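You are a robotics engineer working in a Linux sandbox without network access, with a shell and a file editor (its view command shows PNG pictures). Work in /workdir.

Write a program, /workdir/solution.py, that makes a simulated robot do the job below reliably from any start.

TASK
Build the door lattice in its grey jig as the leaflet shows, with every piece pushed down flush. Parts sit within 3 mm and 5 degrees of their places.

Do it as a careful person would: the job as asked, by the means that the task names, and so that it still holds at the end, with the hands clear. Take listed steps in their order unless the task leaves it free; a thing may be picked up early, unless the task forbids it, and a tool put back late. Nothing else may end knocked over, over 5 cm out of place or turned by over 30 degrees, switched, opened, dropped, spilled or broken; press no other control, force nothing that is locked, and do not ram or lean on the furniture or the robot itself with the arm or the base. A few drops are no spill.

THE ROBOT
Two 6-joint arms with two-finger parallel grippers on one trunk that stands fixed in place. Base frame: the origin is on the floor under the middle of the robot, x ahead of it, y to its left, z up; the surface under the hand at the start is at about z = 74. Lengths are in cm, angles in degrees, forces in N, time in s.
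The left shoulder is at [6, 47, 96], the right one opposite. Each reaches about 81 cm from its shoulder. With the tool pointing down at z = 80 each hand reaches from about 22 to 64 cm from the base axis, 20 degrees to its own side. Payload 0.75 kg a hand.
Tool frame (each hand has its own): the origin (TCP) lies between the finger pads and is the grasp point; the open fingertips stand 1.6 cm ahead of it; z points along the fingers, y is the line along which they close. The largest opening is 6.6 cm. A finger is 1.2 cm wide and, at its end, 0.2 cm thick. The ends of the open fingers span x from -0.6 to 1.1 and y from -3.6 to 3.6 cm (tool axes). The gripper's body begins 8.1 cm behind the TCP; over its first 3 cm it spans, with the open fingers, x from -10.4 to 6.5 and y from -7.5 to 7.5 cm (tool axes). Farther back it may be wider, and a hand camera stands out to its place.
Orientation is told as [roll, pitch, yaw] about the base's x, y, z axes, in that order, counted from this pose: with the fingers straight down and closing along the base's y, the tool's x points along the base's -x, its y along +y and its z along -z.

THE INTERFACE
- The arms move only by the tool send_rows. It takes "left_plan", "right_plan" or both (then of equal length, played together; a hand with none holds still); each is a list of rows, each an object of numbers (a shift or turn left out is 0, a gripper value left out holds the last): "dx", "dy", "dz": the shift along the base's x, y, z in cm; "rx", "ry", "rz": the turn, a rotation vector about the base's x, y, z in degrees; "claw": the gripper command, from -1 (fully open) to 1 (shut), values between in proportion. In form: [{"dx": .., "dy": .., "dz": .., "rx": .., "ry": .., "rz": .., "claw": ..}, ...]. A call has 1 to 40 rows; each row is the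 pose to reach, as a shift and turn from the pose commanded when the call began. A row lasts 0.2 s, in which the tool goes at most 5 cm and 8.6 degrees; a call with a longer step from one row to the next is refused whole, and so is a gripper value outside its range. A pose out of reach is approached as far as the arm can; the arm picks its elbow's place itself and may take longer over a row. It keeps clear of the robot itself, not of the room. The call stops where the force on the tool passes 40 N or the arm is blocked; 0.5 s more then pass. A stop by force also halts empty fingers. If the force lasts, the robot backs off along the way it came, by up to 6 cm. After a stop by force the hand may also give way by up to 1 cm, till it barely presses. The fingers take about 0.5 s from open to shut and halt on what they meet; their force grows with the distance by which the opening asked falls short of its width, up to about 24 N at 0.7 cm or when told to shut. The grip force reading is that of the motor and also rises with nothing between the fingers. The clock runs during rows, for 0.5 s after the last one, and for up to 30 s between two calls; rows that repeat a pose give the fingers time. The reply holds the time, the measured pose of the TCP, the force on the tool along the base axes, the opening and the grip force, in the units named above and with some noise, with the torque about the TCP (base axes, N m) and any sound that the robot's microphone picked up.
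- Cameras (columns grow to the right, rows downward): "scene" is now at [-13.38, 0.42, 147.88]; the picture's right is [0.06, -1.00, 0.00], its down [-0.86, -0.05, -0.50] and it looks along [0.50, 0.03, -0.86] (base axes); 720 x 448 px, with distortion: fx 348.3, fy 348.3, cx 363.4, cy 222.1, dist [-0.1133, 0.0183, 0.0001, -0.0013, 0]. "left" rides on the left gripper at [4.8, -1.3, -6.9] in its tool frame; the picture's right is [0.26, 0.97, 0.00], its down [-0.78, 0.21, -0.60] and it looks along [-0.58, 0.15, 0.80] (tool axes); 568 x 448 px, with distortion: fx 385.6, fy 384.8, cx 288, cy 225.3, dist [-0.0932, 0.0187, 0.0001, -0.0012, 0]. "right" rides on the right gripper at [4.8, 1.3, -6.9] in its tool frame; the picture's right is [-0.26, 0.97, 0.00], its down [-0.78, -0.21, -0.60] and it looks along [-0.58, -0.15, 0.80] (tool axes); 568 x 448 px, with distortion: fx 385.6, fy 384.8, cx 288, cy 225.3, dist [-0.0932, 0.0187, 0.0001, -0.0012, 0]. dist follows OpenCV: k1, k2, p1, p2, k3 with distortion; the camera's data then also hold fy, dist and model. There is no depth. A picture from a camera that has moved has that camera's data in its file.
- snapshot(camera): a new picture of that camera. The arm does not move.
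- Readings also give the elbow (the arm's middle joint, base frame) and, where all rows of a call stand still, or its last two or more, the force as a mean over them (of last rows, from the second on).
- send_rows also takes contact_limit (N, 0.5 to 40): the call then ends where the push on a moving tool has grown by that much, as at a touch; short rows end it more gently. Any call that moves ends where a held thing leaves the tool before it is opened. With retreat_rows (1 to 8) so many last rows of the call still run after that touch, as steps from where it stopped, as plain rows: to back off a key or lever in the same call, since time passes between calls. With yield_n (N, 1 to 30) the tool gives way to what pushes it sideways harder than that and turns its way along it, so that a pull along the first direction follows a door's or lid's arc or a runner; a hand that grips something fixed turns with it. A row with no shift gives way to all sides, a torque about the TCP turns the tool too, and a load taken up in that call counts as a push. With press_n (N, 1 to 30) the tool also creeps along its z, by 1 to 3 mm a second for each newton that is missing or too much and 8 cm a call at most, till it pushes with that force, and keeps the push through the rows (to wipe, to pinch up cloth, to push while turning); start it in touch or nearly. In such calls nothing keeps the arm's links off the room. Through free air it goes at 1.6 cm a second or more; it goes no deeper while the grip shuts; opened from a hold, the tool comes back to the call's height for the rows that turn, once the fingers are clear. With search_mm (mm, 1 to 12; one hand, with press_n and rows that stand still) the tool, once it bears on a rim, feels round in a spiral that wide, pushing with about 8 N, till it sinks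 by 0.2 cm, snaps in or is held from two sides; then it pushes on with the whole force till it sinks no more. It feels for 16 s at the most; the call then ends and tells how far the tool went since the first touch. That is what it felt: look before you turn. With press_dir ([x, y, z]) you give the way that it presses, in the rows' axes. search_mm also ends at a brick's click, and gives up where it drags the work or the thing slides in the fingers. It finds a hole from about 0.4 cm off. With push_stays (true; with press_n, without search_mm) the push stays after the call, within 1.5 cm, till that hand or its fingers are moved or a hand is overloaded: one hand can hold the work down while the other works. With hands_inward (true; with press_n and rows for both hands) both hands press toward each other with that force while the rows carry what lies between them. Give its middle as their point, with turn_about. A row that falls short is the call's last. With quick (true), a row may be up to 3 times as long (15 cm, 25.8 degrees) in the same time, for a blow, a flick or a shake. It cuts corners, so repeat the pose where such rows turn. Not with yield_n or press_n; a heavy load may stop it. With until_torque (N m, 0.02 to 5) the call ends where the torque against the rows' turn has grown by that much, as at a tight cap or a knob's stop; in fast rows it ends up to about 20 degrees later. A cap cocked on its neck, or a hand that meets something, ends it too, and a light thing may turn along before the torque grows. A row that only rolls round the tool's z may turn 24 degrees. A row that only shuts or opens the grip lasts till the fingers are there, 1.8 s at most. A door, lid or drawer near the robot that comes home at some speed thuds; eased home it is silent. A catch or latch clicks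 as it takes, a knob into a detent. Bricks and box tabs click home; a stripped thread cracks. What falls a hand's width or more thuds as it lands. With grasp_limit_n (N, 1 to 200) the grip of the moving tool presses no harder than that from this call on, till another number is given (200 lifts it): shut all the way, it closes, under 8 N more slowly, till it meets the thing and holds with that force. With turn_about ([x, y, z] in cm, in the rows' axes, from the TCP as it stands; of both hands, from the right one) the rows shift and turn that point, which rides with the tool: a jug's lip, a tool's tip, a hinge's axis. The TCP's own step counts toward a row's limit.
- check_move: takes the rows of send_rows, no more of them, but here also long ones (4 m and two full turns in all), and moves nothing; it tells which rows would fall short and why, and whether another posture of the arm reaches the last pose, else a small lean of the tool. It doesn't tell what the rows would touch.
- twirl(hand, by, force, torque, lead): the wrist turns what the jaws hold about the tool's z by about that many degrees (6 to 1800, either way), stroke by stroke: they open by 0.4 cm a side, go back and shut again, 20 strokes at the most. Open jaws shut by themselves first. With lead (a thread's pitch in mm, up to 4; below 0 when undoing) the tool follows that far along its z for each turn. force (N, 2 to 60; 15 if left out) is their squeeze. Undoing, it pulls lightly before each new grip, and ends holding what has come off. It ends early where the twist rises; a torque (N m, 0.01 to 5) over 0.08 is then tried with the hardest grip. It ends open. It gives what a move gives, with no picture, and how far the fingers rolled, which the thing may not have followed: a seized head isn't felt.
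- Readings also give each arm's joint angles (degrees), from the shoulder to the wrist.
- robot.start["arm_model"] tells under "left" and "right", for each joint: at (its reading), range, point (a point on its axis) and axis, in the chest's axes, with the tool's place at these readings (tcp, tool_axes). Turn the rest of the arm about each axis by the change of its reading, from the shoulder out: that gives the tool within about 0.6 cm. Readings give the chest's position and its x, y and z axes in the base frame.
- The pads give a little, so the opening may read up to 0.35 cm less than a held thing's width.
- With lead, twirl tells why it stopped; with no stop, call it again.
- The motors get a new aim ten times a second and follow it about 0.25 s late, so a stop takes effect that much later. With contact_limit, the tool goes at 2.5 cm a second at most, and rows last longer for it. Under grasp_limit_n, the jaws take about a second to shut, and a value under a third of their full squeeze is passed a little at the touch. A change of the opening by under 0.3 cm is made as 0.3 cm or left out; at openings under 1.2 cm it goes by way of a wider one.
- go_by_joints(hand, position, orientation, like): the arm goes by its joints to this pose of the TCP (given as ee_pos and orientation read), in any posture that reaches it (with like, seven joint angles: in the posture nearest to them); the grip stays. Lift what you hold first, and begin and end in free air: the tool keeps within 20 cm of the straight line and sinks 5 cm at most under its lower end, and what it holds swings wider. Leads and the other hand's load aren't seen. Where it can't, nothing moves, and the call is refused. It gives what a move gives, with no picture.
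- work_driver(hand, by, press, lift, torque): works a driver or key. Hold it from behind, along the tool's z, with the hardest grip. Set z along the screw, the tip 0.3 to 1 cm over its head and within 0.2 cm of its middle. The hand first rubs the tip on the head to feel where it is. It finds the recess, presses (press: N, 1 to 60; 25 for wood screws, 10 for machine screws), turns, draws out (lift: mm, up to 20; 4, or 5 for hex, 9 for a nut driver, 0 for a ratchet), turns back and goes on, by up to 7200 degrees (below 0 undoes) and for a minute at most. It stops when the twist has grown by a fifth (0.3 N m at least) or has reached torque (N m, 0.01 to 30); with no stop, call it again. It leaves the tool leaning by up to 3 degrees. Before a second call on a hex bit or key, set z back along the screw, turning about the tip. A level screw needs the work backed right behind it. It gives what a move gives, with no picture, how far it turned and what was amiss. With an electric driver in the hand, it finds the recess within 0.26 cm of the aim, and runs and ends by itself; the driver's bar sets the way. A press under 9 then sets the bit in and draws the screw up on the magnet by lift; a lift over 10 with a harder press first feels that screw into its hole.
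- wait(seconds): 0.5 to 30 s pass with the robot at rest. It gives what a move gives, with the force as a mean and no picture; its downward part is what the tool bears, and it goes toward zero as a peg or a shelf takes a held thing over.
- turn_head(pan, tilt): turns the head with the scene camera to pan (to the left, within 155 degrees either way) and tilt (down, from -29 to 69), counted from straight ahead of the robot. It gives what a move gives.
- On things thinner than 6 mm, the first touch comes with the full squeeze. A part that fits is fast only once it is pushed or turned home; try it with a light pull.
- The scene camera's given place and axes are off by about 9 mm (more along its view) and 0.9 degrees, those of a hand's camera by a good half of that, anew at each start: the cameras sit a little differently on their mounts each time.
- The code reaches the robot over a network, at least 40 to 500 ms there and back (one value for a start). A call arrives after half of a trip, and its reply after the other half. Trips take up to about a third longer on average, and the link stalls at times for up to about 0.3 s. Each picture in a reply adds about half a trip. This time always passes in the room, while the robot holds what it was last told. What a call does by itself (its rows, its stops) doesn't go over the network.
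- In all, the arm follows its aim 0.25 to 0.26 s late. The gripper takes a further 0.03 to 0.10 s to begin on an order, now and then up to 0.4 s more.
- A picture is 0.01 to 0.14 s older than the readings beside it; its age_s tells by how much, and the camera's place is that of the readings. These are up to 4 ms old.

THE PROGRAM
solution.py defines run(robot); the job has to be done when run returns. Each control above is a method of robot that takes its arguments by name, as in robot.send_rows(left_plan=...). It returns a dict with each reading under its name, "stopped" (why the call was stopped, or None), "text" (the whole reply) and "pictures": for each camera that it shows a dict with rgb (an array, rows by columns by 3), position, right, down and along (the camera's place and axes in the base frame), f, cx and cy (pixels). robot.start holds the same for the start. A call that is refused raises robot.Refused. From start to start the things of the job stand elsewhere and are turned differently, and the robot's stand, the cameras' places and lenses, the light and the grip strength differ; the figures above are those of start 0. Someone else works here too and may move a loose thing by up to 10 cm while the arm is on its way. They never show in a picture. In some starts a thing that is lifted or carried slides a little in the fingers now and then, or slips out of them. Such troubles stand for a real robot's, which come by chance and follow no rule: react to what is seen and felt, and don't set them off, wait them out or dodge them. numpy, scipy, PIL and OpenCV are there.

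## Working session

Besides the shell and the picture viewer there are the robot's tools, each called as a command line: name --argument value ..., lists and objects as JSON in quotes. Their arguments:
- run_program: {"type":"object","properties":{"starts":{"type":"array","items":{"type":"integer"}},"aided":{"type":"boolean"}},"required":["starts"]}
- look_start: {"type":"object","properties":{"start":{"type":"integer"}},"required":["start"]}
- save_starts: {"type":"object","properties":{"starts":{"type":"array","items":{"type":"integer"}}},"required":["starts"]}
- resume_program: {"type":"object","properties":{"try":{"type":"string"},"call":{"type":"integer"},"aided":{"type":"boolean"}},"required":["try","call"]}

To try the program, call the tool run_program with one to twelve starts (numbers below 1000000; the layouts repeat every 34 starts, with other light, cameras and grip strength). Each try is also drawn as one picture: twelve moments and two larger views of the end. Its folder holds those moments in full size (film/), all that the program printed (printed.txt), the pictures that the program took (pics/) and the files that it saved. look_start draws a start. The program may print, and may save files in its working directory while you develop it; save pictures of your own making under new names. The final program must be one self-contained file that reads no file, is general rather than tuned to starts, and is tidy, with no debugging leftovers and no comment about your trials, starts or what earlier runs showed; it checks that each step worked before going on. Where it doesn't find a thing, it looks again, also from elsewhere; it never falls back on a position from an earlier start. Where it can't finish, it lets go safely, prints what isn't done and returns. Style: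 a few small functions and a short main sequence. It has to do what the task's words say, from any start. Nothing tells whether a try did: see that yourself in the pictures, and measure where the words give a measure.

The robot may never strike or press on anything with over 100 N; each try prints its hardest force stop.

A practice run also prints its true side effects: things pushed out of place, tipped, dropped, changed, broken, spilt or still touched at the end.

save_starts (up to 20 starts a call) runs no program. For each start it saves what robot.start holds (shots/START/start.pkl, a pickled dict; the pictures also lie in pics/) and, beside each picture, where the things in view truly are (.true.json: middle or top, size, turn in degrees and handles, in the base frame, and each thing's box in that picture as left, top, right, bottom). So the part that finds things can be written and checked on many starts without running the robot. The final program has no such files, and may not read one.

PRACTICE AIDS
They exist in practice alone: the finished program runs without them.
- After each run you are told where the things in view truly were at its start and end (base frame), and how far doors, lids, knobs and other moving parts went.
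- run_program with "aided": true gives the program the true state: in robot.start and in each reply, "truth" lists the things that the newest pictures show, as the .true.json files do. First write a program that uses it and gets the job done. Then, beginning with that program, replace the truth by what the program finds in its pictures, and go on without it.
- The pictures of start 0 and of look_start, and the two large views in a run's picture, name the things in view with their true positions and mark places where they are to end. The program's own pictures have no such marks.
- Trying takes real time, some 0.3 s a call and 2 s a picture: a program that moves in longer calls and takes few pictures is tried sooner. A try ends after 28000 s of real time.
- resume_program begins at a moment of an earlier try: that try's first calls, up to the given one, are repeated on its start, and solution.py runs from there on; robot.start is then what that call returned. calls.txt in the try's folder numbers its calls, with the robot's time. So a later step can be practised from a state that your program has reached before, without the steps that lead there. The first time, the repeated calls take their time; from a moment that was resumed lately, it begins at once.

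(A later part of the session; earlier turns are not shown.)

```bash
cd /workdir; python3 dev/k3.py 040_start1 'strip 2' 3 | cut -c1-600;  python3 dev/k3.py 040_start5 'strip 1' 6 | cut -c1-400; python3 dev/k3.py 040_start11 'strip 5' 6 | cut -c1-400; for p in 5 8; do python3 dev/k3.py 040_start14 "strip $p" 7 | cut -c1-330; done; grep -h "STOP\|SAYS" runs/040*/dbg.txt | cut -c1-200; for s in 1 3 5 11 13 14; do for p in 1 2 3 4 5 8; do python3 dev/k3.py 040_start$s "strip $p" 9 | grep DRAG | tr -s ' '| cut -c1-230; done; done
```

```text
== 040_start1 strip 2
right (0, 2.2, 0.4, 90, 34) ->-3.,5. c14.0: M0 0.95(-7.7,-21.2,-1.00 y0 p-0 r0) TH0.99 -0.06 0.05 -0.01 g3.78 DROP(-7.0,-16.8,3.06 y-24 p0 r0) T: is not in the fingers M2 0.32(-6.8,-17.5,3.54 y-7 p7 r4) k0.6 M3 0.63(-8.3,-16.4,0.19 y-1 p-1 r85) k0.25 k0.92 k0.58 M4 0.62(-8.2,-16.2,0.25 y-2 p-1 r84) k0.24 k0.55 k0.59 M5 0.68(-8.4,-16.2,0.08 y-2 p-1 r46) k0.48 k0.59 M6 0.66(-8.4,-16.1,0.09 y-2 p-1 r46) k0.52 k0.59 M7 0.66(-8.3,-16.3,0.26 y-2 p-1 r84) k0.69 k0.41 M8 0.0(-1.7,30.8,-2.69 y-14 p8 r2) k0.25 k0.25 T: is no
== 040_start5 strip 1
right (0, 2.2, 0.4, 90, 25) ->-6.,5. c12.8: M9 0.4(-7.7,-18.1,-1.01 y-0 p0 r0) M10 0.56(-7.7,-18.4,-1.35 y1 p1 r-1) k0.87 M11 0.83(-7.7,-17.9,-1.09 y0 p0 r47)
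DRAG r  -2.09 -17.92 -1.11 | -12.11 -0. -0. | 0. 0. -90. d-0.02 -0.03 -0. d0.08 0.02 0.1 M12 0.0(-19.1,-18.0,-0.97 y3 p-2 r-0) k0.71 k0.86 M13 0.87(-8.3,-19.9,-1.15 y-8 p0 r89)
DRAG r  -3.2 -20.47 -1.17 | -11.55 -0. -0. | 0. 0. 90. d-0.01 -0.07 0.08 d0.11 -0.01 0.11 M14 0.59(-16.7,-19.4,-1.57 y-9 p6 r90) k0.95 M15 0.88(-15.3,-19.6,-1.42 y-9 p6 r90)
DRAG r -10.2 -20.29 -1.14 | -5. -0. -0. | 0. 0. -60. d-0.05 -0. -0.04 d0.11 0.08 0.15 M16 0.89(-17.1,-19.4,-1.82 y-10 p-0 r89)
DRAG r -21.23 -17.64 -1.98 | -0. -5. -0. | 0. 0. 90. d-0.05 0.04 0. d0.05 0.07 0.16 M17 0.47(-16.9,-22.7,-2.44 y5 p-13 r87) k0.97 M18 0.89(-16.9,-21.8,-1.82 y22 p0 r89)
DRAG r -19.91 -23.98 -1.7 | -0. 38.21 -0. | 27.41 -27.41 86.94 d-0.04 0.08 0.09 d0.03 -0.12 0.02 M19 0.04(-16.5,15.8,-1.30 y24 p-2 r0) k0.57 k0.97 M20 0.92(-16.5,-9.6,-1.83 y-52 p0 r90)
== 040_start11 strip 5
right (0, 0.0, 0.0, 180, 10) ->-6.,-5. c1.5: M32 0.87(4.3,-17.6,-1.00 y0 p-0 r-0) g0.43 DROP(-14.1,3.2,2.97 y-96 p0 r-0) T: is not in the fingers M33 1.0(-13.8,3.1,-1.28 y-87 p-0 r2)
DRAG r -14.15 -2.17 -1.15 | -0. 10.75 -0. | 15.69 -15.69 89.  d-0.12 -0.1 0.04 d0.01 -0.03 0.03 M34 0.18(-13.7,13.9,-0.95 y-88 p6 r3) k0.95 k0.94 M35 1.0(-13.5,3.1,-1.28 y-91 p0 r2)
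DRAG l -13.9 8.82 -1.19 | -0. -4. -0. | 0. -15. 0. d-0.02 0.05 0. d-0.13 0.16 0. M36 1.0(-13.4,0.7,-1.29 y-90 p-0 r2)
DRAG l -13.96 -5.23 -1.12 | -0. 13.14 -0. | -6.54 -24.42 -29.52 d0.18 -0.26 0.41 T:not get behind strip 5 M37 0.99(-13.4,0.7,-1.29 y-90 p-0 r2)
DRAG r -13.89 -5.04 -1.15 | -0. 4. -0. | 0. -20. 0. d-0.01 -0.06 0.01 d-0.09 -0.09 0.01 M38 1.0(-13.4,3.2,-1.33 y-90 p-0 r0)
DRAG r -13.91 -2.5 -1.16 | -0. 4. -0. | 0. -25. 0. d-0.04 -0.11 -0.03 d0.04 -0.04 0.09 M39 1.0(-13.4,5.8,-1.31 y-90 p-0 r1)
== 040_start14 strip 5
right (0, 0.0, 0.0, 0, 10) ->-6.,-5. c1.3: M37 0.42(4.0,-17.6,-1.00 y0 p-0 r0) M38 0.51(4.3,-18.4,-1.34 y0 p0 r0) k0.92 M39 0.69(4.0,-18.0,-1.12 y1 p1 r45)
right (-90, -1.4, 0.0, 180, 0) ->-19.,0. c2.4: M40 0.56(3.9,-17.9,-1.09 y1 p1 r45) g0.4 T: is not in the fingers M41 0.96(4.4,-17.6,-1.00 y1 p0 r-2)
right (0, 0.0, 0.0, 180, 10) ->-6.,-5. c1.3: M42 0.91(4.3,-17.6,-1.00 y1 p0 r-2) g0.44 DROP(-14.2,2.6,3.16 y-87 p0 r0) T: is not in the fingers M43 0.51(-15.1,2.9,-2.45 y-96 p-1 r4) k0.96 M44 1.0(-14.6,2.9,-1.84 y83 p-0 r90)
DRAG r -14.74 8.44 -1.92 | -0. -16.77 -0. | 5.24 -9.07 59.84 d-0.04 -0.06 -0.05 d-0.24 0.28 0.04 M45 0.42(-14.0,-12.2,-1.82 y89 p-1 r91) k0.95 k0.96 M46 1.0(-14.0,-8.0,-1.85 y90 p0 r90)
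DRAG r -14.04 -13.11 -1.72 | -0. 21.78 -0. | 0. -20. 0. d0.02 -0.01 0.06 d0.22 0.33 1.2 M47 1.0(-14.1,12.5,-1.85 y89 p0 r90)
left (-90, 2.0, 0.0, 0, 0) ->-19.,0. c2.1: M48 0.99(-14.1,12.5,-1.86 y89 p-0 r90) g1.48 S49 0.96(-19.3,-0.0,3.04 y0 p0 r45)
right (0, 2.0, 0.0, 180, 0) ->-6.,-5. c1.9: g0.4 S50 0.86(-6.1,-5.3,2.39 y-90 p3 r-0)
== 040_start14 strip 8
right (0, 0.0, 0.0, 0, 0) ->-9.,-5. c0.9: M51 0.94(4.3,-28.4,-1.00 y-0 p0 r-0) g0.44 DROP(-5.7,-15.0,3.12 y7 p0 r-0) T: is not in the fingers M52 0.53(-5.5,-15.7,-1.43 y1 p0 r-0) k0.9 M53 0.99(-5.7,-15.4,-1.86 y1 p0 r90)
DRAG r  -0.54 -15.37 -1.88 | -14.14 -0. -0. | 0. 0. -90. d-0.02 0.09 0.19 d0.09 -0. 0.17 M54 0.0(-18.9,-15.5,-0.96 y-0 p-3 r-0) k0.61 k0.83 M55 0.99(-7.8,-15.2,-1.86 y2 p0 r89)
DRAG r  -2.63 -15.1 -1.88 | -12.05 -0. -0. | 0. 0. 90. d-0.09 -0.02 0.01 d0.31 -0.02 0.25 M56 0.19(-17.2,-15.1,-1.85 y1 p0 r90) k0.73 k0.83 M57 0.99(-11.1,-15.1,-1.84 y-1 p-0 r90)
DRAG r  -5.98 -15.21 -1.88 | -8.7 -0. -0. | 0. 0. -60. d-0.02 0. 0.12 d0.18 -0.03 0.27 M58 0.43(-16.8,-15.0,-1.83 y-1 p0 r90) k0.79 k0.84 M59 0.98(-12.5,-15.1,-1.84 y-1 p-0 r90)
right (-90, -2.0, 0.0, 180, 0) ->-19.,0. c2.3: M60 0.97(-12.5,-15.1,-1.85 y-1 p-0 r90) g1.48 S61 0.99(-18.8,-0.0,3.01 y-180 p0 r46)
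left (0, 2.7, 0.0, 180, 0) ->-20.,0. c5.9: g0.4 S62 0.91(-20.3,0.3,2.69 y90 p0 r0)
right (0, 0.0, 0.0, 180, 0) ->-9.,-5. c1.0: M63 0.99(-19.9,-0.2,-1.30 y90 p0 r-0) g0.44 S64 0.8(-9.1,-5.2,3.01 y-90 p-1 r0)
   STOP 593 stopped in row 24 (right hand): the force on the tool changed by as much as was asked; the commanded pose now lies on the row's line, as far along as the tool got
DRAG r -14.25 10.01 -1.15 | -0. -17.78 -0. | 10.47 -18.13 59.37 d0.01 -0.03 -0.01 d0.04 -0.02 0.09 M12 0.19(-13.8,-12.9,-0.55 y-97 p4 r2) k0.95 k0.95 M13 0.98(-13.4,3.1,-1.29 y-90 p-0 r2)
DRAG l -13.97 -2.76 -1.12 | -0. 10.66 -0. | -6.54 -24.42 -29.52 d0.01 0.09 -0.01 d-0.06 -0.13 0.04 M14 0.99(-13.5,11.9,-1.28 y-89 p-0 r2)
DRAG r -14.4 -2.46 -1.87 | -0. 11.38 -0. | 3.93 -14.65 29.83 d0.07 -0.04 -0.01 d0.03 -0.03 -0.05 M45 0.25(-13.6,12.3,-0.31 y-82 p-6 r-0) k0.43 k0.96 M46 0.9(-23.0,-2.5,-1.83 y-83 p-0 r90)
DRAG r -2.09 -17.92 -1.11 | -12.11 -0. -0. | 0. 0. -90. d-0.02 -0.03 -0. d0.08 0.02 0.1 M12 0.0(-19.1,-18.0,-0.97 y3 p-2 r-0) k0.71 k0.86 M13 0.87(-8.3,-19.9,-1.15 y-8 p0 r89)
DRAG r -3.2 -20.47 -1.17 | -11.55 -0. -0. | 0. 0. 90. d-0.01 -0.07 0.08 d0.11 -0.01 0.11 M14 0.59(-16.7,-19.4,-1.57 y-9 p6 r90) k0.95 M15 0.88(-15.3,-19.6,-1.42 y-9 p6 r90)
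DRAG r -10.2 -20.29 -1.14 | -5. -0. -0. | 0. 0. -60. d-0.05 -0. -0.04 d0.11 0.08 0.15 M16 0.89(-17.1,-19.4,-1.82 y-10 p-0 r89)
DRAG r -21.23 -17.64 -1.98 | -0. -5. -0. | 0. 0. 90. d-0.05 0.04 0. d0.05 0.07 0.16 M17 0.47(-16.9,-22.7,-2.44 y5 p-13 r87) k0.97 M18 0.89(-16.9,-21.8,-1.82 y22 p0 r89)
DRAG r -19.91 -23.98 -1.7 | -0. 38.21 -0. | 27.41 -27.41 86.94 d-0.04 0.08 0.09 d0.03 -0.12 0.02 M19 0.04(-16.5,15.8,-1.30 y24 p-2 r0) k0.57 k0.97 M20 0.92(-16.5,-9.6,-1.83 y-52 p0 r90)
DRAG r -14.63 -13.49 -1.82 | -0. 24.33 -0. | 10.47 -18.13 59.37 d-0.14 0.04 -0.06 d-0.01 -0.07 -0.04 M21 0.0(-16.6,13.6,-0.94 y-51 p0 r0) k0.97 k0.96 M22 0.97(-18.6,-4.4,-1.82 y-43 p-0 r89)
DRAG r -14.63 -7.74 -1.86 | -5. -0. -0. | -11.77 -11.77 -89.44 d0.04 -0.02 0.1 d0.1 0.04 0.17 M23 0.37(-21.7,-4.1,-0.56 y-47 p-1 r87) k0.96 M24 0.94(-19.6,-3.5,-1.81 y-49 p0 r90)
DRAG l -16.67 -7.98 -1.72 | -0. 18.36 -0. | -15.69 -27.18 -58.57 d-0.12 0.05 -0.13 d0.02 -0.03 0.03
DRAG r -14.45 6.45 -1.87 | -0. -14.36 -0. | 3.93 -14.65 29.83 d0.07 0.06 0.12 d0.06 0.1 0.02 M3 0.47(-14.6,-12.5,-2.38 y-83 p-0 r1) k0.96 M4 0.92(-14.1,-12.4,-1.83 y-84 p0 r-90)
DRAG r -2.23 -14.57 -1.97 | -12.52 -0. -0. | 0. 0. -90. d0.07 0.01 0.1 d0.07 0.08 0.29 M26 0.97(-18.9,-13.9,-1.85 y-1 p0 r89)
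DRAG r -14.15 -2.17 -1.15 | -0. 10.75 -0. | 15.69 -15.69 89. d-0.12 -0.1 0.04 d0.01 -0.03 0.03 M34 0.18(-13.7,13.9,-0.95 y-88 p6 r3) k0.95 k0.94 M35 1.0(-13.5,3.1,-1.28 y-91 p0 r2)
DRAG l -13.9 8.82 -1.19 | -0. -4. -0. | 0. -15. 0. d-0.02 0.05 0. d-0.13 0.16 0. M36 1.0(-13.4,0.7,-1.29 y-90 p-0 r2)
DRAG l -13.96 -5.23 -1.12 | -0. 13.14 -0. | -6.54 -24.42 -29.52 d0.18 -0.26 0.41 T:not get behind strip 5 M37 0.99(-13.4,0.7,-1.29 y-90 p-0 r2)
DRAG r -13.89 -5.04 -1.15 | -0. 4. -0. | 0. -20. 0. d-0.01 -0.06 0.01 d-0.09 -0.09 0.01 M38 1.0(-13.4,3.2,-1.33 y-90 p-0 r0)
DRAG r -13.91 -2.5 -1.16 | -0. 4. -0. | 0. -25. 0. d-0.04 -0.11 -0.03 d0.04 -0.04 0.09 M39 1.0(-13.4,5.8,-1.31 y-90 p-0 r1)
DRAG r -13.92 0.1 -1.14 | -0. 8.03 -0. | 0. -25. 0. d0. 0.27 0.27 d-0.08 -0.04 0.07 M40 1.0(-13.5,12.4,-1.26 y-91 p-0 r2)
DRAG r 6.91 -15.71 -1.37 | -20.8 -0. -0. | 5.24 -19.54 29.69 d0.12 -0.05 0.09 d0.2 0.06 0.12 M15 0.0(-19.1,-16.0,-1.16 y-0 p-0 r0) k0.56 k0.92 M16 0.99(-0.4,-15.6,-1.86 y0 p0 r91)
DRAG r 4.98 -15.16 -1.76 | -19.41 -0. -0. | 7.85 -13.6 59.64 d-0.06 -0.01 0.04 d0.11 0.06 0.19 M17 0.52(-18.0,-13.1,-1.85 y-14 p0 r90) k0.98 M18 0.98(-16.6,-13.5,-1.84 y-14 p-0 r90)
DRAG r -14.34 -12.02 -1.75 | -0. 20.95 -0. | 3.93 -14.65 29.83 d-0.1 -0.11 -0.07 d-0.05 -0.2 -0.01 M4 0.15(-14.0,12.5,0.02 y-86 p-5 r-2) k0.96 M5 0.98(-18.0,11.0,-1.86 y-56 p0 r90)
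DRAG r 2.75 -14.74 -1.9 | -17.2 -0. -0. | 5.24 -9.07 59.84 d-0.28 -0.06 -0.26 d0.16 0.03 0.02 M32 0.41(-17.6,-13.3,-1.20 y-9 p-15 r-91) k0.98 M33 0.94(-17.9,-12.2,-1.83 y-29 p0 r-90)
DRAG r -13.89 -0.13 -1.82 | -0. -8. -0. | 0. -20. 0. d0.09 0.03 0.23 d0.06 -0.02 0.05 M25 0.99(-14.8,-13.0,-1.31 y-108 p0 r1)
DRAG r -14.38 -8.71 -1.86 | -0. 17.87 -0. | 7.85 -13.6 59.64 d-0.01 0.04 0.07 !!STOP 593 stopped in row 24 (right hand): the force on the tool changed by as much as was asked; the commanded T: right arm was stopped M55 0.32(-13.5,
DRAG r -14.04 10.18 -1.63 | -0. -18.65 -0. | 7.85 -29.31 29.31 d0.12 0.01 0.2 d-0.06 0.08 0.15 M57 0.89(-16.2,-12.7,-1.84 y75 p-0 r90)
DRAG r -14.35 0.75 -1.33 | -0. -8.89 -0. | 0. 0. 0. d-0.04 0.04 0.07 d-0.16 0.15 0.02 M13 0.69(-13.7,-11.1,-1.27 y-90 p-0 r2) k0.95 M14 0.98(-13.7,-9.8,-1.29 y-90 p-0 r2)
DRAG r -14.39 -15.09 -1.87 | -0. 23.61 -0. | 7.85 -13.6 59.64 d-0.1 -0.03 -0.08 d0.13 -0.06 -0.01 M15 0.58(-13.6,10.9,-1.17 y-89 p-1 r2) k0.94 M16 0.99(-13.5,8.4,-1.28 y-90 p-0 r2)
DRAG r -13.91 2.72 -1.16 | -0. 5.4 -0. | 0. -20. 0. d0.02 0.06 0.07 d0.16 -0.13 0.17 M17 0.98(-13.7,12.2,-1.28 y-86 p-0 r2)
DRAG r -14.47 0.73 -2. | -0. -8.85 -0. | 0. 0. -90. d0.05 -0.01 0.15 d-0.04 0.08 -0.02 M3 0.47(-13.5,-12.0,-1.24 y-90 p0 r2) k0.95 k0.95 M4 0.99(-13.5,-7.7,-1.28 y-90 p-0 r2)
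DRAG r -13.9 -13.42 -1.15 | -0. 21.54 -0. | 0. -20. 0. d0.12 0.02 0.15 d0.09 -0.01 -0. M5 0.13(-13.5,13.2,-0.89 y-85 p8 r2) k0.97 k0.96 M6 0.99(-16.1,6.6,-1.84 y-56 p0 r-91)
DRAG r 4.01 -14.9 -1.79 | -18.43 -0. -0. | 5.24 -9.07 59.84 d-0.17 -0.19 -0.27 d0.16 -0.1 0.08 M24 0.99(-18.7,-14.4,-1.83 y-10 p-0 r-90)
DRAG r -14.74 8.44 -1.92 | -0. -16.77 -0. | 5.24 -9.07 59.84 d-0.04 -0.06 -0.05 d-0.24 0.28 0.04 M45 0.42(-14.0,-12.2,-1.82 y89 p-1 r91) k0.95 k0.96 M46 1.0(-14.0,-8.0,-1.85 y90 p0 r90)
DRAG r -14.04 -13.11 -1.72 | -0. 21.78 -0. | 0. -20. 0. d0.02 -0.01 0.06 d0.22 0.33 1.2 M47 1.0(-14.1,12.5,-1.85 y89 p0 r90)
DRAG r -0.54 -15.37 -1.88 | -14.14 -0. -0. | 0. 0. -90. d-0.02 0.09 0.19 d0.09 -0. 0.17 M54 0.0(-18.9,-15.5,-0.96 y-0 p-3 r-0) k0.61 k0.83 M55 0.99(-7.8,-15.2,-1.86 y2 p0 r89)
DRAG r -2.63 -15.1 -1.88 | -12.05 -0. -0. | 0. 0. 90. d-0.09 -0.02 0.01 d0.31 -0.02 0.25 M56 0.19(-17.2,-15.1,-1.85 y1 p0 r90) k0.73 k0.83 M57 0.99(-11.1,-15.1,-1.84 y-1 p-0 r90)
DRAG r -5.98 -15.21 -1.88 | -8.7 -0. -0. | 0. 0. -60. d-0.02 0. 0.12 d0.18 -0.03 0.27 M58 0.43(-16.8,-15.0,-1.83 y-1 p0 r90) k0.79 k0.84 M59 0.98(-12.5,-15.1,-1.84 y-1 p-0 r90)
```

```bash
cd /workdir && ls && wc -l src/*.py && cat src/10_geom.py src/20_vision.py
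```

```text
__pycache__
dev
pics
runs
shots
solution.py
src
src_032
src_037
start0
tmp
  265 src/10_geom.py
  280 src/20_vision.py
  231 src/30_arm.py
   64 src/40_survey.py
  143 src/50_holds.py
  147 src/60_bench.py
  403 src/70_moves.py
   63 src/80_main.py
 1596 total
"""Builds the door lattice in its jig.

Lengths are in cm and angles in degrees. Poses are 4 x 4 matrices in the jig's frame: its origin
is the middle of the jig at the height of the rim, x points away from the robot and y to its left.
"""
from contextlib import suppress
from itertools import islice, product

import cv2
import numpy as np
from scipy.optimize import least_squares
from scipy.spatial.transform import Rotation

inv, norm = np.linalg.inv, np.linalg.norm


class Trouble(Exception):
    """A step did not work out."""


# ------------------------------------------------------------------------------------ poses

def pose(x=0.0, y=0.0, z=0.0, rx=0.0, ry=0.0, rz=0.0):
    """A shift and a turn, the turn given as a rotation vector."""
    T = np.eye(4)
    T[:3, :3] = cv2.Rodrigues(np.radians([rx, ry, rz]).astype(float))[0]
    T[:3, 3] = x, y, z
    return T


def frame(axes, origin):
    T = np.eye(4)
    T[:3, :3] = Rotation.from_matrix(axes).as_matrix()
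    T[:3, 3] = origin
    return T


def six(T):
    """The six numbers from which pose() makes T."""
    return np.r_[T[:3, 3], Rotation.from_matrix(T[:3, :3]).as_rotvec(degrees=True)]


def change(A, B):
    """The shift and the turn from A to B, along the outer axes."""
    return np.r_[B[:3, 3] - A[:3, 3], six(B @ inv(A))[3:]]


def changed(A, step):
    B = pose(0, 0, 0, *step[3:]) @ A
    B[:3, 3] = A[:3, 3] + step[:3]
    return B


def carry(T, points):
    return np.asarray(points, float) @ T[:3, :3].T + T[:3, 3]


def raised(T, height):
    return pose(z=height) @ T


def unit(v):
    return v / np.maximum(norm(v, axis=-1, keepdims=True), 1e-9)


def heading(v):
    return np.degrees(np.arctan2(v[1], v[0]))


# ------------------------------------------------------------------------------------ shapes

COLOUR = {'jig': (205, 216, 220), 'mat': (98, 122, 155), 'tray': (205, 178, 137),
          'dark': (138, 102, 84), 'light': (255, 238, 202), 'strip': (222, 150, 100),
          'ring': (175, 75, 62), 'robot': (20, 20, 20)}
HEIGHT = 1.6
FLOOR, TABLE, GROOVE = -0.9, -2.1, -1.8
INNER, OUTER, CELL = 3.3, 10.2, 6.6
WIDTH = {'dark': 1.2, 'light': 0.6, 'strip': 0.5, 'ring': 5.0}
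LENGTH = {'dark': 23.6, 'light': 23.6, 'strip': 8.37, 'ring': 5.0}
PLAY, RING_FLATS = 0.04, 5.92
TIP = np.array([0.34, 0.0, 1.57])


def ring_of(outline, z):
    return np.c_[outline, np.full(len(outline), z)]


def oblong(x0, x1, y0, y1):
    return np.array([[x0, y0], [x1, y0], [x1, y1], [x0, y1]], float)


def prism(outline, z0, z1, turn=0):
    return carry(pose(rz=turn), [ring_of(outline, z0), ring_of(outline, z1)])


def box(x0, x1, y0, y1, z0, z1, turn=0):
    return prism(oblong(x0, x1, y0, y1), z0, z1, turn)


class Shape:
    """Convex blocks of one colour, each given by the corners of its two end faces."""

    def __init__(self, kind, blocks):
        self.kind, self.colour = kind, np.array(COLOUR[kind], float)
        self.blocks = blocks
        self.planes, edges = [], []
        for low, high in blocks:
            low_next, high_next = np.roll(low, -1, 0), np.roll(high, -1, 0)
            ends = [np.cross(face[1] - face[0], face[2] - face[1]) for face in (low, high)]
            normals = unit(np.r_[np.cross(high_next - low, high - low_next), ends])
            points = np.r_[(low + high_next) / 2, low[:1], high[:1]]
            normals *= np.sign(((points - np.r_[low, high].mean(0)) * normals).sum(1))[:, None]
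            self.planes.append((normals, (normals * points).sum(1)))
            edges += [*zip(low, low_next), *zip(high, high_next), *zip(low, high)]
        self.edges = np.array(edges)

    def moved(self, T):
        return Shape(self.kind, [carry(T, block) for block in self.blocks])


def lap_cuts():
    """Where the laps of a bar, and the pockets of the jig, begin and end."""
    half = [OUTER + 0.6 + PLAY, OUTER - 0.6 - PLAY, INNER + 0.3 + PLAY, INNER - 0.3 - PLAY]
    return [-c for c in half] + half[::-1]


def jig_shape():
    cuts = lap_cuts()
    blocks = [box(-13.2, 13.2, -13.2, 13.2, TABLE, FLOOR)]
    for turn in (0, 90, 180, 270):
        blocks += [box(11.86, 13.2, -13.2, 13.2, TABLE, 0, turn),
                   box(cuts[7], 13.2, cuts[7], 13.2, TABLE, 0, turn)]
        blocks += [box(10.88, 12, cuts[i], cuts[i + 1], FLOOR, 0, turn) for i in (1, 3, 5)]
    return Shape('jig', blocks)


def lap_level(laps_up):
    return (-HEIGHT / 2, 0) if laps_up else (0, HEIGHT / 2)


def bar_shape(kind, laps_up):
    w, end = WIDTH[kind] / 2, LENGTH[kind] / 2
    cuts = [-end, *lap_cuts(), end]
    return Shape(kind, [box(-end, end, -w, w, *lap_level(laps_up))] +
                 [box(cuts[i], cuts[i + 1], -w, w, -HEIGHT / 2, HEIGHT / 2) for i in range(0, 10, 2)])


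def strip_shape(laps_up):
    w, end = WIDTH['strip'] / 2, LENGTH['strip'] / 2
    half = [[w + PLAY, -w], [end - w, -w], [end, 0], [end - w, w], [w + PLAY, w]]
    return Shape('strip', [box(-1, 1, -w, w, *lap_level(laps_up))] +
                 [prism(half, -HEIGHT / 2, HEIGHT / 2, turn) for turn in (0, 180)])


def ring_shape(out=WIDTH['ring'] / 2, wall=0.6):
    cut, hole = RING_FLATS / 2 ** 0.5 - out, out - wall
    mitre = (cut + out) / 2
    side = [[hole, -hole], [mitre, -mitre], [out, -cut], [out, cut], [mitre, mitre], [hole, hole]]
    return Shape('ring', [prism(side, -HEIGHT / 2, HEIGHT / 2, turn) for turn in (0, 90, 180, 270)])


def finger_blocks(margin=0.0):
    """The finger on the tool's +y side, as it stands when shut: its point, its middle and its root."""
    grow = margin * np.array([-1, 1, -1, 1])
    tip, neck, waist, root = (ring_of(oblong(*np.array(sides) + grow), z) for *sides, z in (
        (-0.14, 0.84, -0.01, 0.165, 1.53 + margin), (-1.3, 1.43, 0.32, 1.65, -1.5),
        (-2.0, 2.3, 0.42, 2.4, -2.6), (-3.0, 2.85, 0.55, 2.8, -4.0)))
    tip[1:3] += 0.029 * (tip - neck)[1:3]
    return [(tip, neck), (neck, waist), (waist, root), box(-3.0, 2.85, 0.55, 2.8, -8, -4.0)]


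TRAYS = [(-13.2, 12.2, 16.03, 43.43), (-12.77, 9.37, -29.5, -16.47)]
BENCH = [(jig_shape(), np.eye(4)),
         (Shape('tray', [box(*tray, TABLE, -1.4) for tray in TRAYS]), np.eye(4)),
         (Shape('mat', [box(-200, 200, -200, 200, TABLE - 1, TABLE)]), np.eye(4))]
FINGER_POINT, FINGER_SHADE = Shape('robot', finger_blocks()[:1]), Shape('robot', finger_blocks(0.06))
PALM = Shape('robot', [box(-2.7, 2.7, -7.7, 7.7, -11.3, -8), box(-3, 3, -3, 3, -23, -11),
                       box(-10.6, -3, -2.5, 2.5, -16.5, -10.3), box(2.7, 6.7, -2.5, 2.5, -9.3, -5.9)])


class Piece:
    """A piece of the lattice, where it is and where it belongs. Its x runs along it, its origin is its middle."""

    def __init__(self, name, kind, laps_up, at, lost=False):
        self.name, self.kind, self.laps_up = name, kind, laps_up
        self.at, self.lost, self.place = at, lost, None
        self.strayed, self.tried = False, []
        self.width, self.length = WIDTH[kind], LENGTH[kind]
        self.is_bar, self.is_ring = kind in ('dark', 'light'), kind == 'ring'
        self.shape = (ring_shape() if self.is_ring else
                      bar_shape(kind, laps_up) if self.is_bar else strip_shape(laps_up))
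        self.turns = [pose(rz=turn) for turn in range(0, 360, 90 if self.is_ring else 180)]
        self.ends = np.array([carry(turn, (self.length / 2, 0, 0)) for turn in self.turns])
        self.core = np.concatenate([carry(turn, np.linspace((2.2, -1.6, 0), (2.2, 1.6, 0), 4) if self.is_ring else
                                          np.linspace((0.06, 0, 0), (0.47, 0, 0), 7) * self.length) for turn in self.turns])

    def alike(self, at):
        """The poses in which it looks the same as in this one."""
        return [at @ turn for turn in self.turns]

    def aligned(self):
        """Where it is, told with its x as near as can be to that of its place."""
        return max(self.alike(self.at), key=lambda at: at[:3, 0] @ self.place[:3, 0])

    def roll(self):
        """The turn about its length that brings the side which is now up to where its top is; to lean is to lie."""
        return max((0,) if self.is_ring else (0, 90, -90, 180),
                   key=lambda roll: (self.at @ pose(rx=roll))[2, 2] + 0.4 * (roll % 180 > 0))

    def untwisted(self):
        """Its pose without the roll that closing fingers take out."""
        return self.at if self.is_ring else self.at @ pose(rx=-heading((self.at @ pose(rx=self.roll()))[2, 2:0:-1]))

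    def section(self, roll):
        """Its width and height when it lies with such a roll."""
        return (HEIGHT, self.width) if roll % 180 else (self.width, HEIGHT)

    def thickness(self):
        """Its height as it now lies."""
        return np.abs(self.at[2, 1:3]) @ (0 if self.is_ring else self.width, HEIGHT)

    def misfit(self):
        """How far its ends stray sideways from their places, and how high each stands above its place."""
        misses = carry(self.aligned(), self.ends) - carry(self.place, self.ends)
        return norm(misses[:, :2], axis=1).max() if self.at[2, 2] > 0.85 else np.inf, misses[:, 2]

    def spread(self, along, aside, up):
        """Doubts about its pose, from those about the place of its ends."""
        pitch, yaw = np.degrees([up, aside]) / (self.length / 2)
        return np.array([along, aside, up, pitch if self.is_ring else min(10 * up, 3), pitch, yaw])

    def is_flush(self, within=0.17):
        stray, heights = self.misfit()
        return stray < 0.3 and heights.max() < within

    def has_entered(self):
        """Whether it has found its joints, so that a push would send it home."""
        stray, heights = self.misfit()
        if not self.is_bar:
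            return stray < 0.25 and heights.mean() < 1.45
        if self.laps_up:
            return stray < 0.25 and heights.max() < 0.5
        return abs(self.at[2, 1]) < 0.15 and heights.mean() < (1.45 if stray < 0.13 else 1.12) and stray < 0.25


def kit():
    """The bars and strips, each in its groove, and the rings, which have yet to be found."""
    z = GROOVE + HEIGHT / 2
    bars = [Piece(f'bar {i + 1}', 'dark' if i % 4 in (0, 3) else 'light', i < 4, pose(-0.5, y, z))
            for i, y in enumerate((17.5, 21.03, 24.3, 27.83, 31.62, 35.15, 38.42, 41.96))]
    strips = [Piece(f'strip {i + 1}', 'strip', i < 4, pose(-7.7 if i < 4 else 4.3, -17.6 - 3.595 * (i % 4), z))
              for i in range(8)]
    pieces = bars + strips + [Piece(f'ring {i + 1}', 'ring', True, pose(0, -35, z), lost=True) for i in range(4)]
    for piece, place in zip(pieces, leaflet()):
        piece.place = place
    return pieces


def leaflet():
    """The places in the leaflet's order: lower bars, upper bars, lower strips, upper strips, rings."""
    z, lines = FLOOR + HEIGHT / 2, (OUTER, INNER, -INNER, -OUTER)
    corners = [(x, y) for x in (CELL, -CELL) for y in (CELL, -CELL)]
    return ([pose(x, 0, z, rz=90) for x in lines] + [pose(0, y, z) for y in lines] +
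            [pose(x, y, z, rz=heading((x, y)) + turn) for turn in (0, 90) for x, y in corners] +
            [pose(x, y, z, rz=45) for x, y in ((CELL, 0), (0, CELL), (0, -CELL), (-CELL, 0))])


# ------------------------------------------------------------------------------------ seeing

UNSEEN = 0.25
HUE_BOOST = 3.0 * np.eye(3) - 2.0 / 3


class View:
    """A picture, with the pose that the robot reads for its camera and the pose found for it."""

    def __init__(self, picture):
        self.rgb = picture['rgb']
        self.image = cv2.GaussianBlur(self.rgb.astype(np.float32), (0, 0), 0.7)
        self.focus = np.array([picture['f'], picture.get('fy', picture['f'])], float)
        self.centre = np.array([picture['cx'], picture['cy']], float)
        self.dist = np.array(picture.get('dist', np.zeros(5)), float)
        self.read = frame(np.c_[picture['right'], picture['down'], picture['along']], picture['position'])
        self.at = self.read
        self.shades = []

    def pixels(self, points):
        """Pixels of points that are given in the camera's frame."""
        depth = np.maximum(points[..., 2], 1e-2)
        x, y = points[..., 0] / depth, points[..., 1] / depth
        k1, k2, p1, p2, _ = self.dist
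        r2 = np.minimum(x * x + y * y, 2.5)
        radial = 1 + r2 * (k1 + k2 * r2)
        return np.stack([x * radial + 2 * p1 * x * y + p2 * (r2 + 2 * x * x),
                         y * radial + 2 * p2 * x * y + p1 * (r2 + 2 * y * y)], -1) * self.focus + self.centre

    def rays(self, step):
        """The rays (x, y, 1) of every so many pixels."""
        uv = np.stack(np.meshgrid(*(np.arange(0.0, size, step) for size in self.rgb.shape[1::-1])), -1)
        matrix = np.r_[np.c_[np.diag(self.focus), self.centre], [[0, 0, 1]]]
        return cv2.convertPointsToHomogeneous(cv2.undistortPoints(uv.reshape(-1, 1, 2), matrix, self.dist))[:, 0]

    def from_above(self, xs, ys, z):
        """The picture as it falls on a level grid; black where the camera does not see it."""
        x, y = np.meshgrid(xs, ys, indexing='ij')
        uv = self.pixels(carry(inv(self.at), np.stack([x, y, np.full_like(x, z)], -1))).astype(np.float32)
        return cv2.remap(self.image, uv, None, cv2.INTER_LINEAR)


def lookup(image, uv):
    return cv2.remap(image, uv.astype(np.float32), None, cv2.INTER_LINEAR, borderMode=cv2.BORDER_REPLICATE)


def cast(things, camera, rays):
    """For rays (x, y, 1) in the camera's frame: the depth, the expected colour and the thing they meet."""
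    depth, colour, owner = np.full(len(rays), 1e4), np.zeros((len(rays), 3)), np.full(len(rays), -1)
    for index, (shape, at) in enumerate(things):
        local = inv(camera) @ at
        eye = inv(local)[:3, 3]
        for block, (normals, offsets) in zip(shape.blocks, shape.planes):
            corners = carry(local, block).reshape(-1, 3)
            near = np.arange(len(rays) if corners[:, 2].max() > 0 else 0)
            if corners[:, 2].min() > 0.1:
                flat = corners[:, :2] / corners[:, 2:]
                (x0, y0), (x1, y1) = flat.min(0), flat.max(0)
                near = np.flatnonzero((rays[:, 0] > x0) & (rays[:, 0] < x1) & (rays[:, 1] > y0) & (rays[:, 1] < y1))
            if not len(near):
                continue
            slope = rays[near] @ local[:3, :3] @ normals.T + 1e-12
            reach = (offsets - normals @ eye) / slope
            entry = np.where(slope < 0, reach, -1e9)
            enter, leave = entry.max(1), np.where(slope > 0, reach, 1e9).min(1)
            hit = (enter > 0) & (enter < leave) & (enter < depth[near])
            light = 0.5 + 0.5 * np.clip(normals @ at[2, :3], -0.5, 1)
            depth[near[hit]], owner[near[hit]] = enter[hit], index
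            colour[near[hit]] = shape.colour * light[entry.argmax(1)[hit], None]
    return depth, colour, owner


def edge_points(view, shape, at, spacing):
    """Points along the edges of a shape that fall inside the picture, and the edges' directions."""
    local = inv(view.at) @ at
    start, run = shape.edges[:, 0], shape.edges[:, 1] - shape.edges[:, 0]
    distance = np.maximum(norm(carry(local, start + run / 2), axis=1), 8)
    counts = np.clip(np.round(norm(run, axis=1) / distance * view.focus[0] / spacing), 1, 150).astype(int)
    counts[norm(run, axis=1) > 80] = 0
    edge = np.repeat(np.arange(len(run)), counts)
    share = (np.arange(len(edge)) - np.repeat(np.cumsum(counts) - counts, counts) + 0.5) / counts[edge]
    points = start[edge] + run[edge] * share[:, None]
    seen = carry(local, points)
    uv = view.pixels(seen)
    inside = ((seen[:, 2] > 1) & (norm(seen[:, :2], axis=1) < 1.4 * seen[:, 2]) &
              (uv > 4).all(1) & (uv < np.array(view.rgb.shape[1::-1]) - 5).all(1))
    return points[inside], seen[inside], unit(run[edge[inside]]) @ local[:3, :3].T


class Outline:
    """The points on the edges of things that should show in a view, and the colour step across each."""

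    def __init__(self, view, things, wanted=None, spacing=5.0):
        wanted = range(len(things)) if wanted is None else wanted
        parts = [edge_points(view, *things[i], spacing) for i in wanted]
        owner = np.repeat(wanted, [len(part[0]) for part in parts])
        points, seen, along = (np.concatenate(column) for column in zip(*parts))
        across = np.cross(unit(seen), along)
        side = unit(across) * norm(seen, axis=1, keepdims=True) / view.focus[0]
        rays = np.concatenate([seen + step * side for step in (-2, -0.05, 0.05, 2)])
        depth, colour, met = cast(things + view.shades, view.at, rays / rays[:, 2:])
        depth, colour, met = depth.reshape(4, -1), colour.reshape(4, -1, 3), met.reshape(4, -1)
        front = np.where(depth[1] < depth[2], met[1], met[2])
        good = ((np.abs(np.minimum(depth[1], depth[2]) - seen[:, 2]) < 0.04) & (front == owner) &
                (met < len(things)).all(0) & (norm(across, axis=1) > 0.15) &
                (norm(colour[2] - colour[1], axis=1) > 25) &
                (norm(colour[0] - colour[1], axis=1) + norm(colour[3] - colour[2], axis=1) < 1))
        self.view, self.owner, self.points = view, owner[good], points[good]
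        self.step = unit((colour[2] - colour[1])[good] @ HUE_BOOST) @ HUE_BOOST
        self.uv = view.pixels(seen[good])
        tangent = unit(view.pixels(seen[good] + 0.01 * along[good]) - self.uv)
        normal = tangent[:, ::-1] * [1, -1]
        self.normal = normal * np.sign(((view.pixels(seen[good] + side[good]) - self.uv) * normal).sum(1))[:, None]
        self.world = np.zeros_like(self.points)
        for i in wanted:
            self.world[self.owner == i] = carry(things[i][1], self.points[self.owner == i])

    def match(self, reach):
        """Looks across each point, up to reach pixels, for the expected colour step."""
        self.found, self.weight = self.uv, np.zeros(len(self.uv))
        if not len(self.uv):
            return self
        offsets = np.arange(-reach - 1, reach + 1.01, 0.5)
        line = self.uv[:, None] + offsets[:, None] * self.normal[:, None]
        tangent = (self.normal[:, ::-1] * [1, -1])[:, None]
        profile = sum(lookup(self.view.image, line + k * tangent) for k in (-1, 0, 1)) / 3
        rise = ((profile[:, 2:] - profile[:, :-2]) * self.step[:, None]).sum(2)
        offsets = offsets[1:-1]
        best = (rise * np.exp(-0.5 * (offsets / (reach + 0.5)) ** 2))[:, 1:-1].argmax(1) + 1
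        before, peak, after = (rise[np.arange(len(rise)), best + k] for k in (-1, 0, 1))
        fine = 0.5 * (before - after) / np.minimum(before - 2 * peak + after, -1e-6)
        self.found = self.uv + (offsets[best] + 0.5 * np.clip(fine, -1, 1))[:, None] * self.normal
        self.weight = np.where((peak > 6) & (np.abs(fine) < 1), np.minimum(peak / 25, 1), 0)
        return self

    def misses(self, seen):
        """By how many pixels points in the camera's frame miss the edges that were found."""
        return ((self.view.pixels(seen) - self.found) * self.normal).sum(1)

    def hits(self):
        return (self.weight > 0) & (np.abs(((self.uv - self.found) * self.normal).sum(1)) < 1.0)

    def contrast(self, uv, blur):
        """How well the picture bears out the colour steps, for many sets of pixels at once."""
        image = cv2.GaussianBlur(self.view.image, (0, 0), blur)
        gap = 1.2 * blur * self.normal
        rise = ((lookup(image, uv + gap) - lookup(image, uv - gap)) * self.step).sum(-1)
        return np.tanh(rise / 50).sum(-1)


def scatter(points, steps):
    """Copies of the points, each copy moved by one row of steps."""
    turns = Rotation.from_rotvec(steps[:, 3:], degrees=True).as_matrix()
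    return points @ turns.transpose(0, 2, 1) + steps[:, None, :3]


def evolve(score, spread, rounds=6, crowd=1500):
    """The step of six numbers that scores best, by random search in a narrowing cloud."""
    random = np.random.default_rng(0)
    spread = np.array(spread, float)
    steps = random.normal(size=(crowd, 6)) * spread
    steps[0] = 0
    for k in range(rounds):
        elite = steps[np.argsort(-score(steps, 0.7 ** k))[:crowd // 40]]
        steps = np.r_[elite, np.repeat(elite, 19, 0) + random.normal(size=(19 * len(elite), 6)) * spread * 0.3 * 0.62 ** k]
    return elite[0]


def search_camera(view, things, spread, blur=6.0):
    """Moves the view's camera, from far off, to where the things fit the picture best."""
    outline = Outline(view, things, spacing=18)
    seen = carry(inv(view.at), outline.world)
    step = evolve(lambda steps, k: outline.contrast(view.pixels(scatter(seen, steps)), max(blur * k, 1)), spread)
    view.at = view.at @ inv(pose(*step))


def solve(residuals, spread, so_far, scale):
    """Robust Gauss-Newton steps, with each unknown held near -so_far by its spread."""
    x = np.zeros(len(spread))
    r = residuals(x)
    J = np.stack([(residuals(x + 1e-3 * e) - r) / 1e-3 for e in np.eye(len(x))], 1)
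    hold = (0.5 / spread) ** 2
    for _ in range(8):
        weight = 1 / (1 + ((r + J @ x) / scale) ** 2)
        x = -np.linalg.solve(J.T @ (J * weight[:, None]) + np.diag(hold), J.T @ (weight * r) + hold * so_far)
    return x


def fit_camera(view, things, spread=(0.1,) * 3 + (0.2,) * 3, reaches=(4, 2)):
    """Refines the view's camera on the edges of the things; gives the share of them that it finds."""
    so_far = np.zeros(6)
    for reach in reaches:
        outline = Outline(view, things).match(reach)
        seen = carry(inv(view.at), outline.world)
        step = solve(lambda x: outline.weight * outline.misses(carry(pose(*x), seen)),
                     np.array(spread), so_far, max(reach / 5, 0.4))
        view.at, so_far = view.at @ inv(pose(*step)), so_far + step
    hits = (outline.weight > 0) & (np.abs(outline.misses(carry(pose(*step), seen))) < 0.7)
    return hits.sum() / max(len(hits), 100)


def search_shape(views, things, shape, at, spread, blur=0.25):
    """The pose, within about spread of the given one, at which a shape fits the pictures best."""
    outlines = [Outline(view, things + [(shape, at)], [len(things)], spacing=8) for view in views]
    outlines = [outline for outline in outlines if len(outline.uv)]

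    def score(steps, k):
        total = -((steps / spread) ** 2).sum(1)
        for o in outlines:
            local = inv(o.view.at) @ at
            size = o.view.focus[0] / max(norm(local[:3, 3]), 8)
            total += o.contrast(o.view.pixels(carry(local, scatter(o.points, steps))), max(blur * size * k, 0.8))
        return total

    return at @ pose(*evolve(score, spread))


def fit_shape(views, things, shape, at, spread=(0.3,) * 3 + (3.0,) * 3, reaches=(6, 3, 2)):
    """Refines the pose of a shape on its edges; gives it with the share of them that it finds."""
    so_far = np.zeros(6)
    for reach in reaches:
        outlines = [Outline(view, things + [(shape, at)], [len(things)], 3).match(reach) for view in views]

        def misses(x):
            return np.concatenate([o.misses(carry(inv(o.view.at) @ at @ pose(*x), o.points)) for o in outlines])

        weight = np.concatenate([o.weight for o in outlines])
        step = solve(lambda x: weight * misses(x), np.array(spread) / 3, so_far, max(reach / 5, 0.5))
        hits = (weight > 0) & (np.abs(misses(step)) < 1.0)
        at, so_far = at @ pose(*step), so_far + step
    return at, hits.sum() / max(len(hits), 40)


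def locate(views, things, shape, guesses, spread):
    """The best fit of a shape near any of the guessed poses, and the share of its edges that show there."""
    fits = []
    for at in guesses:
        for scale in (1, 0.4) if max(spread[:3]) > 0.45 else (1,):
            at = search_shape(views, things, shape, at, scale * np.array(spread), 0.6 * scale * max(spread[:3]))
        fits.append(fit_shape(views, things, shape, at, spread, (3, 2, 2)))
    return max(fits, key=lambda fit: fit[1])


def tints(colours):
    """Colours as a brightness and two hues, in units that just tell the things here apart."""
    r, g, b = np.moveaxis(np.log(colours + 8), -1, 0)
    return np.stack([(r + g + b) / 1.5, (r - g) / 0.1, (g - b) / 0.1], -1)


def evidence(view, things, kind):
    """A map at half size of where a view shows the colour of a kind of piece, though no known thing has it there."""
    def unlike(colour):
        return np.min([norm(seen - tints(np.multiply(colour, light)), axis=2) for light in (0.3, 0.5, 0.75, 1)], 0)

    rays, seen = view.rays(2), tints(view.image[::2, ::2])
    depth, expected, owner = cast(things + view.shades, view.at, rays)
    x, y, _ = carry(view.at, rays * depth[:, None]).T
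    on_mat = (x > -33) & (x < (35 if kind == 'ring' else 14.5)) & (y > -59) & (y < 44)
    known, expected = ((owner < len(things)) & on_mat).reshape(seen.shape[:2]), tints(expected).reshape(seen.shape)
    seen -= np.median((seen - expected)[known], 0) if known.any() else 0
    rivals = [norm(seen - np.roll(expected, (i, j), (0, 1)), axis=2) for i in (-1, 0, 1) for j in (-1, 0, 1)]
    rivals.append(unlike(COLOUR['strip' if kind == 'ring' else 'ring']))
    found = np.clip(np.min(rivals, 0) - unlike(COLOUR[kind]), 0, 1).astype(np.float32)
    return np.where(known, cv2.morphologyEx(found, cv2.MORPH_OPEN, np.ones((2, 2))), np.float32(UNSEEN))


def search_colour(views, maps, points, at, spread):
    """The pose, within about spread of the given one, at which most of the points fall on evidence; and their share."""
    def score(steps, k):
        total = -0.003 * ((steps / spread) ** 2).sum(1)
        for view, found in zip(views, maps):
            uv = view.pixels(carry(inv(view.at) @ at, scatter(points, steps))).astype(np.float32) / 2
            blurred = cv2.GaussianBlur(found, (0, 0), max(5 * k, 1.5))
            total += cv2.remap(blurred, uv, None, cv2.INTER_LINEAR, borderValue=UNSEEN).mean(1)
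        return total / len(views)

    step = evolve(score, spread, rounds=10, crowd=16000)
    return at @ pose(*step), score(step[None], 0)[0]
```

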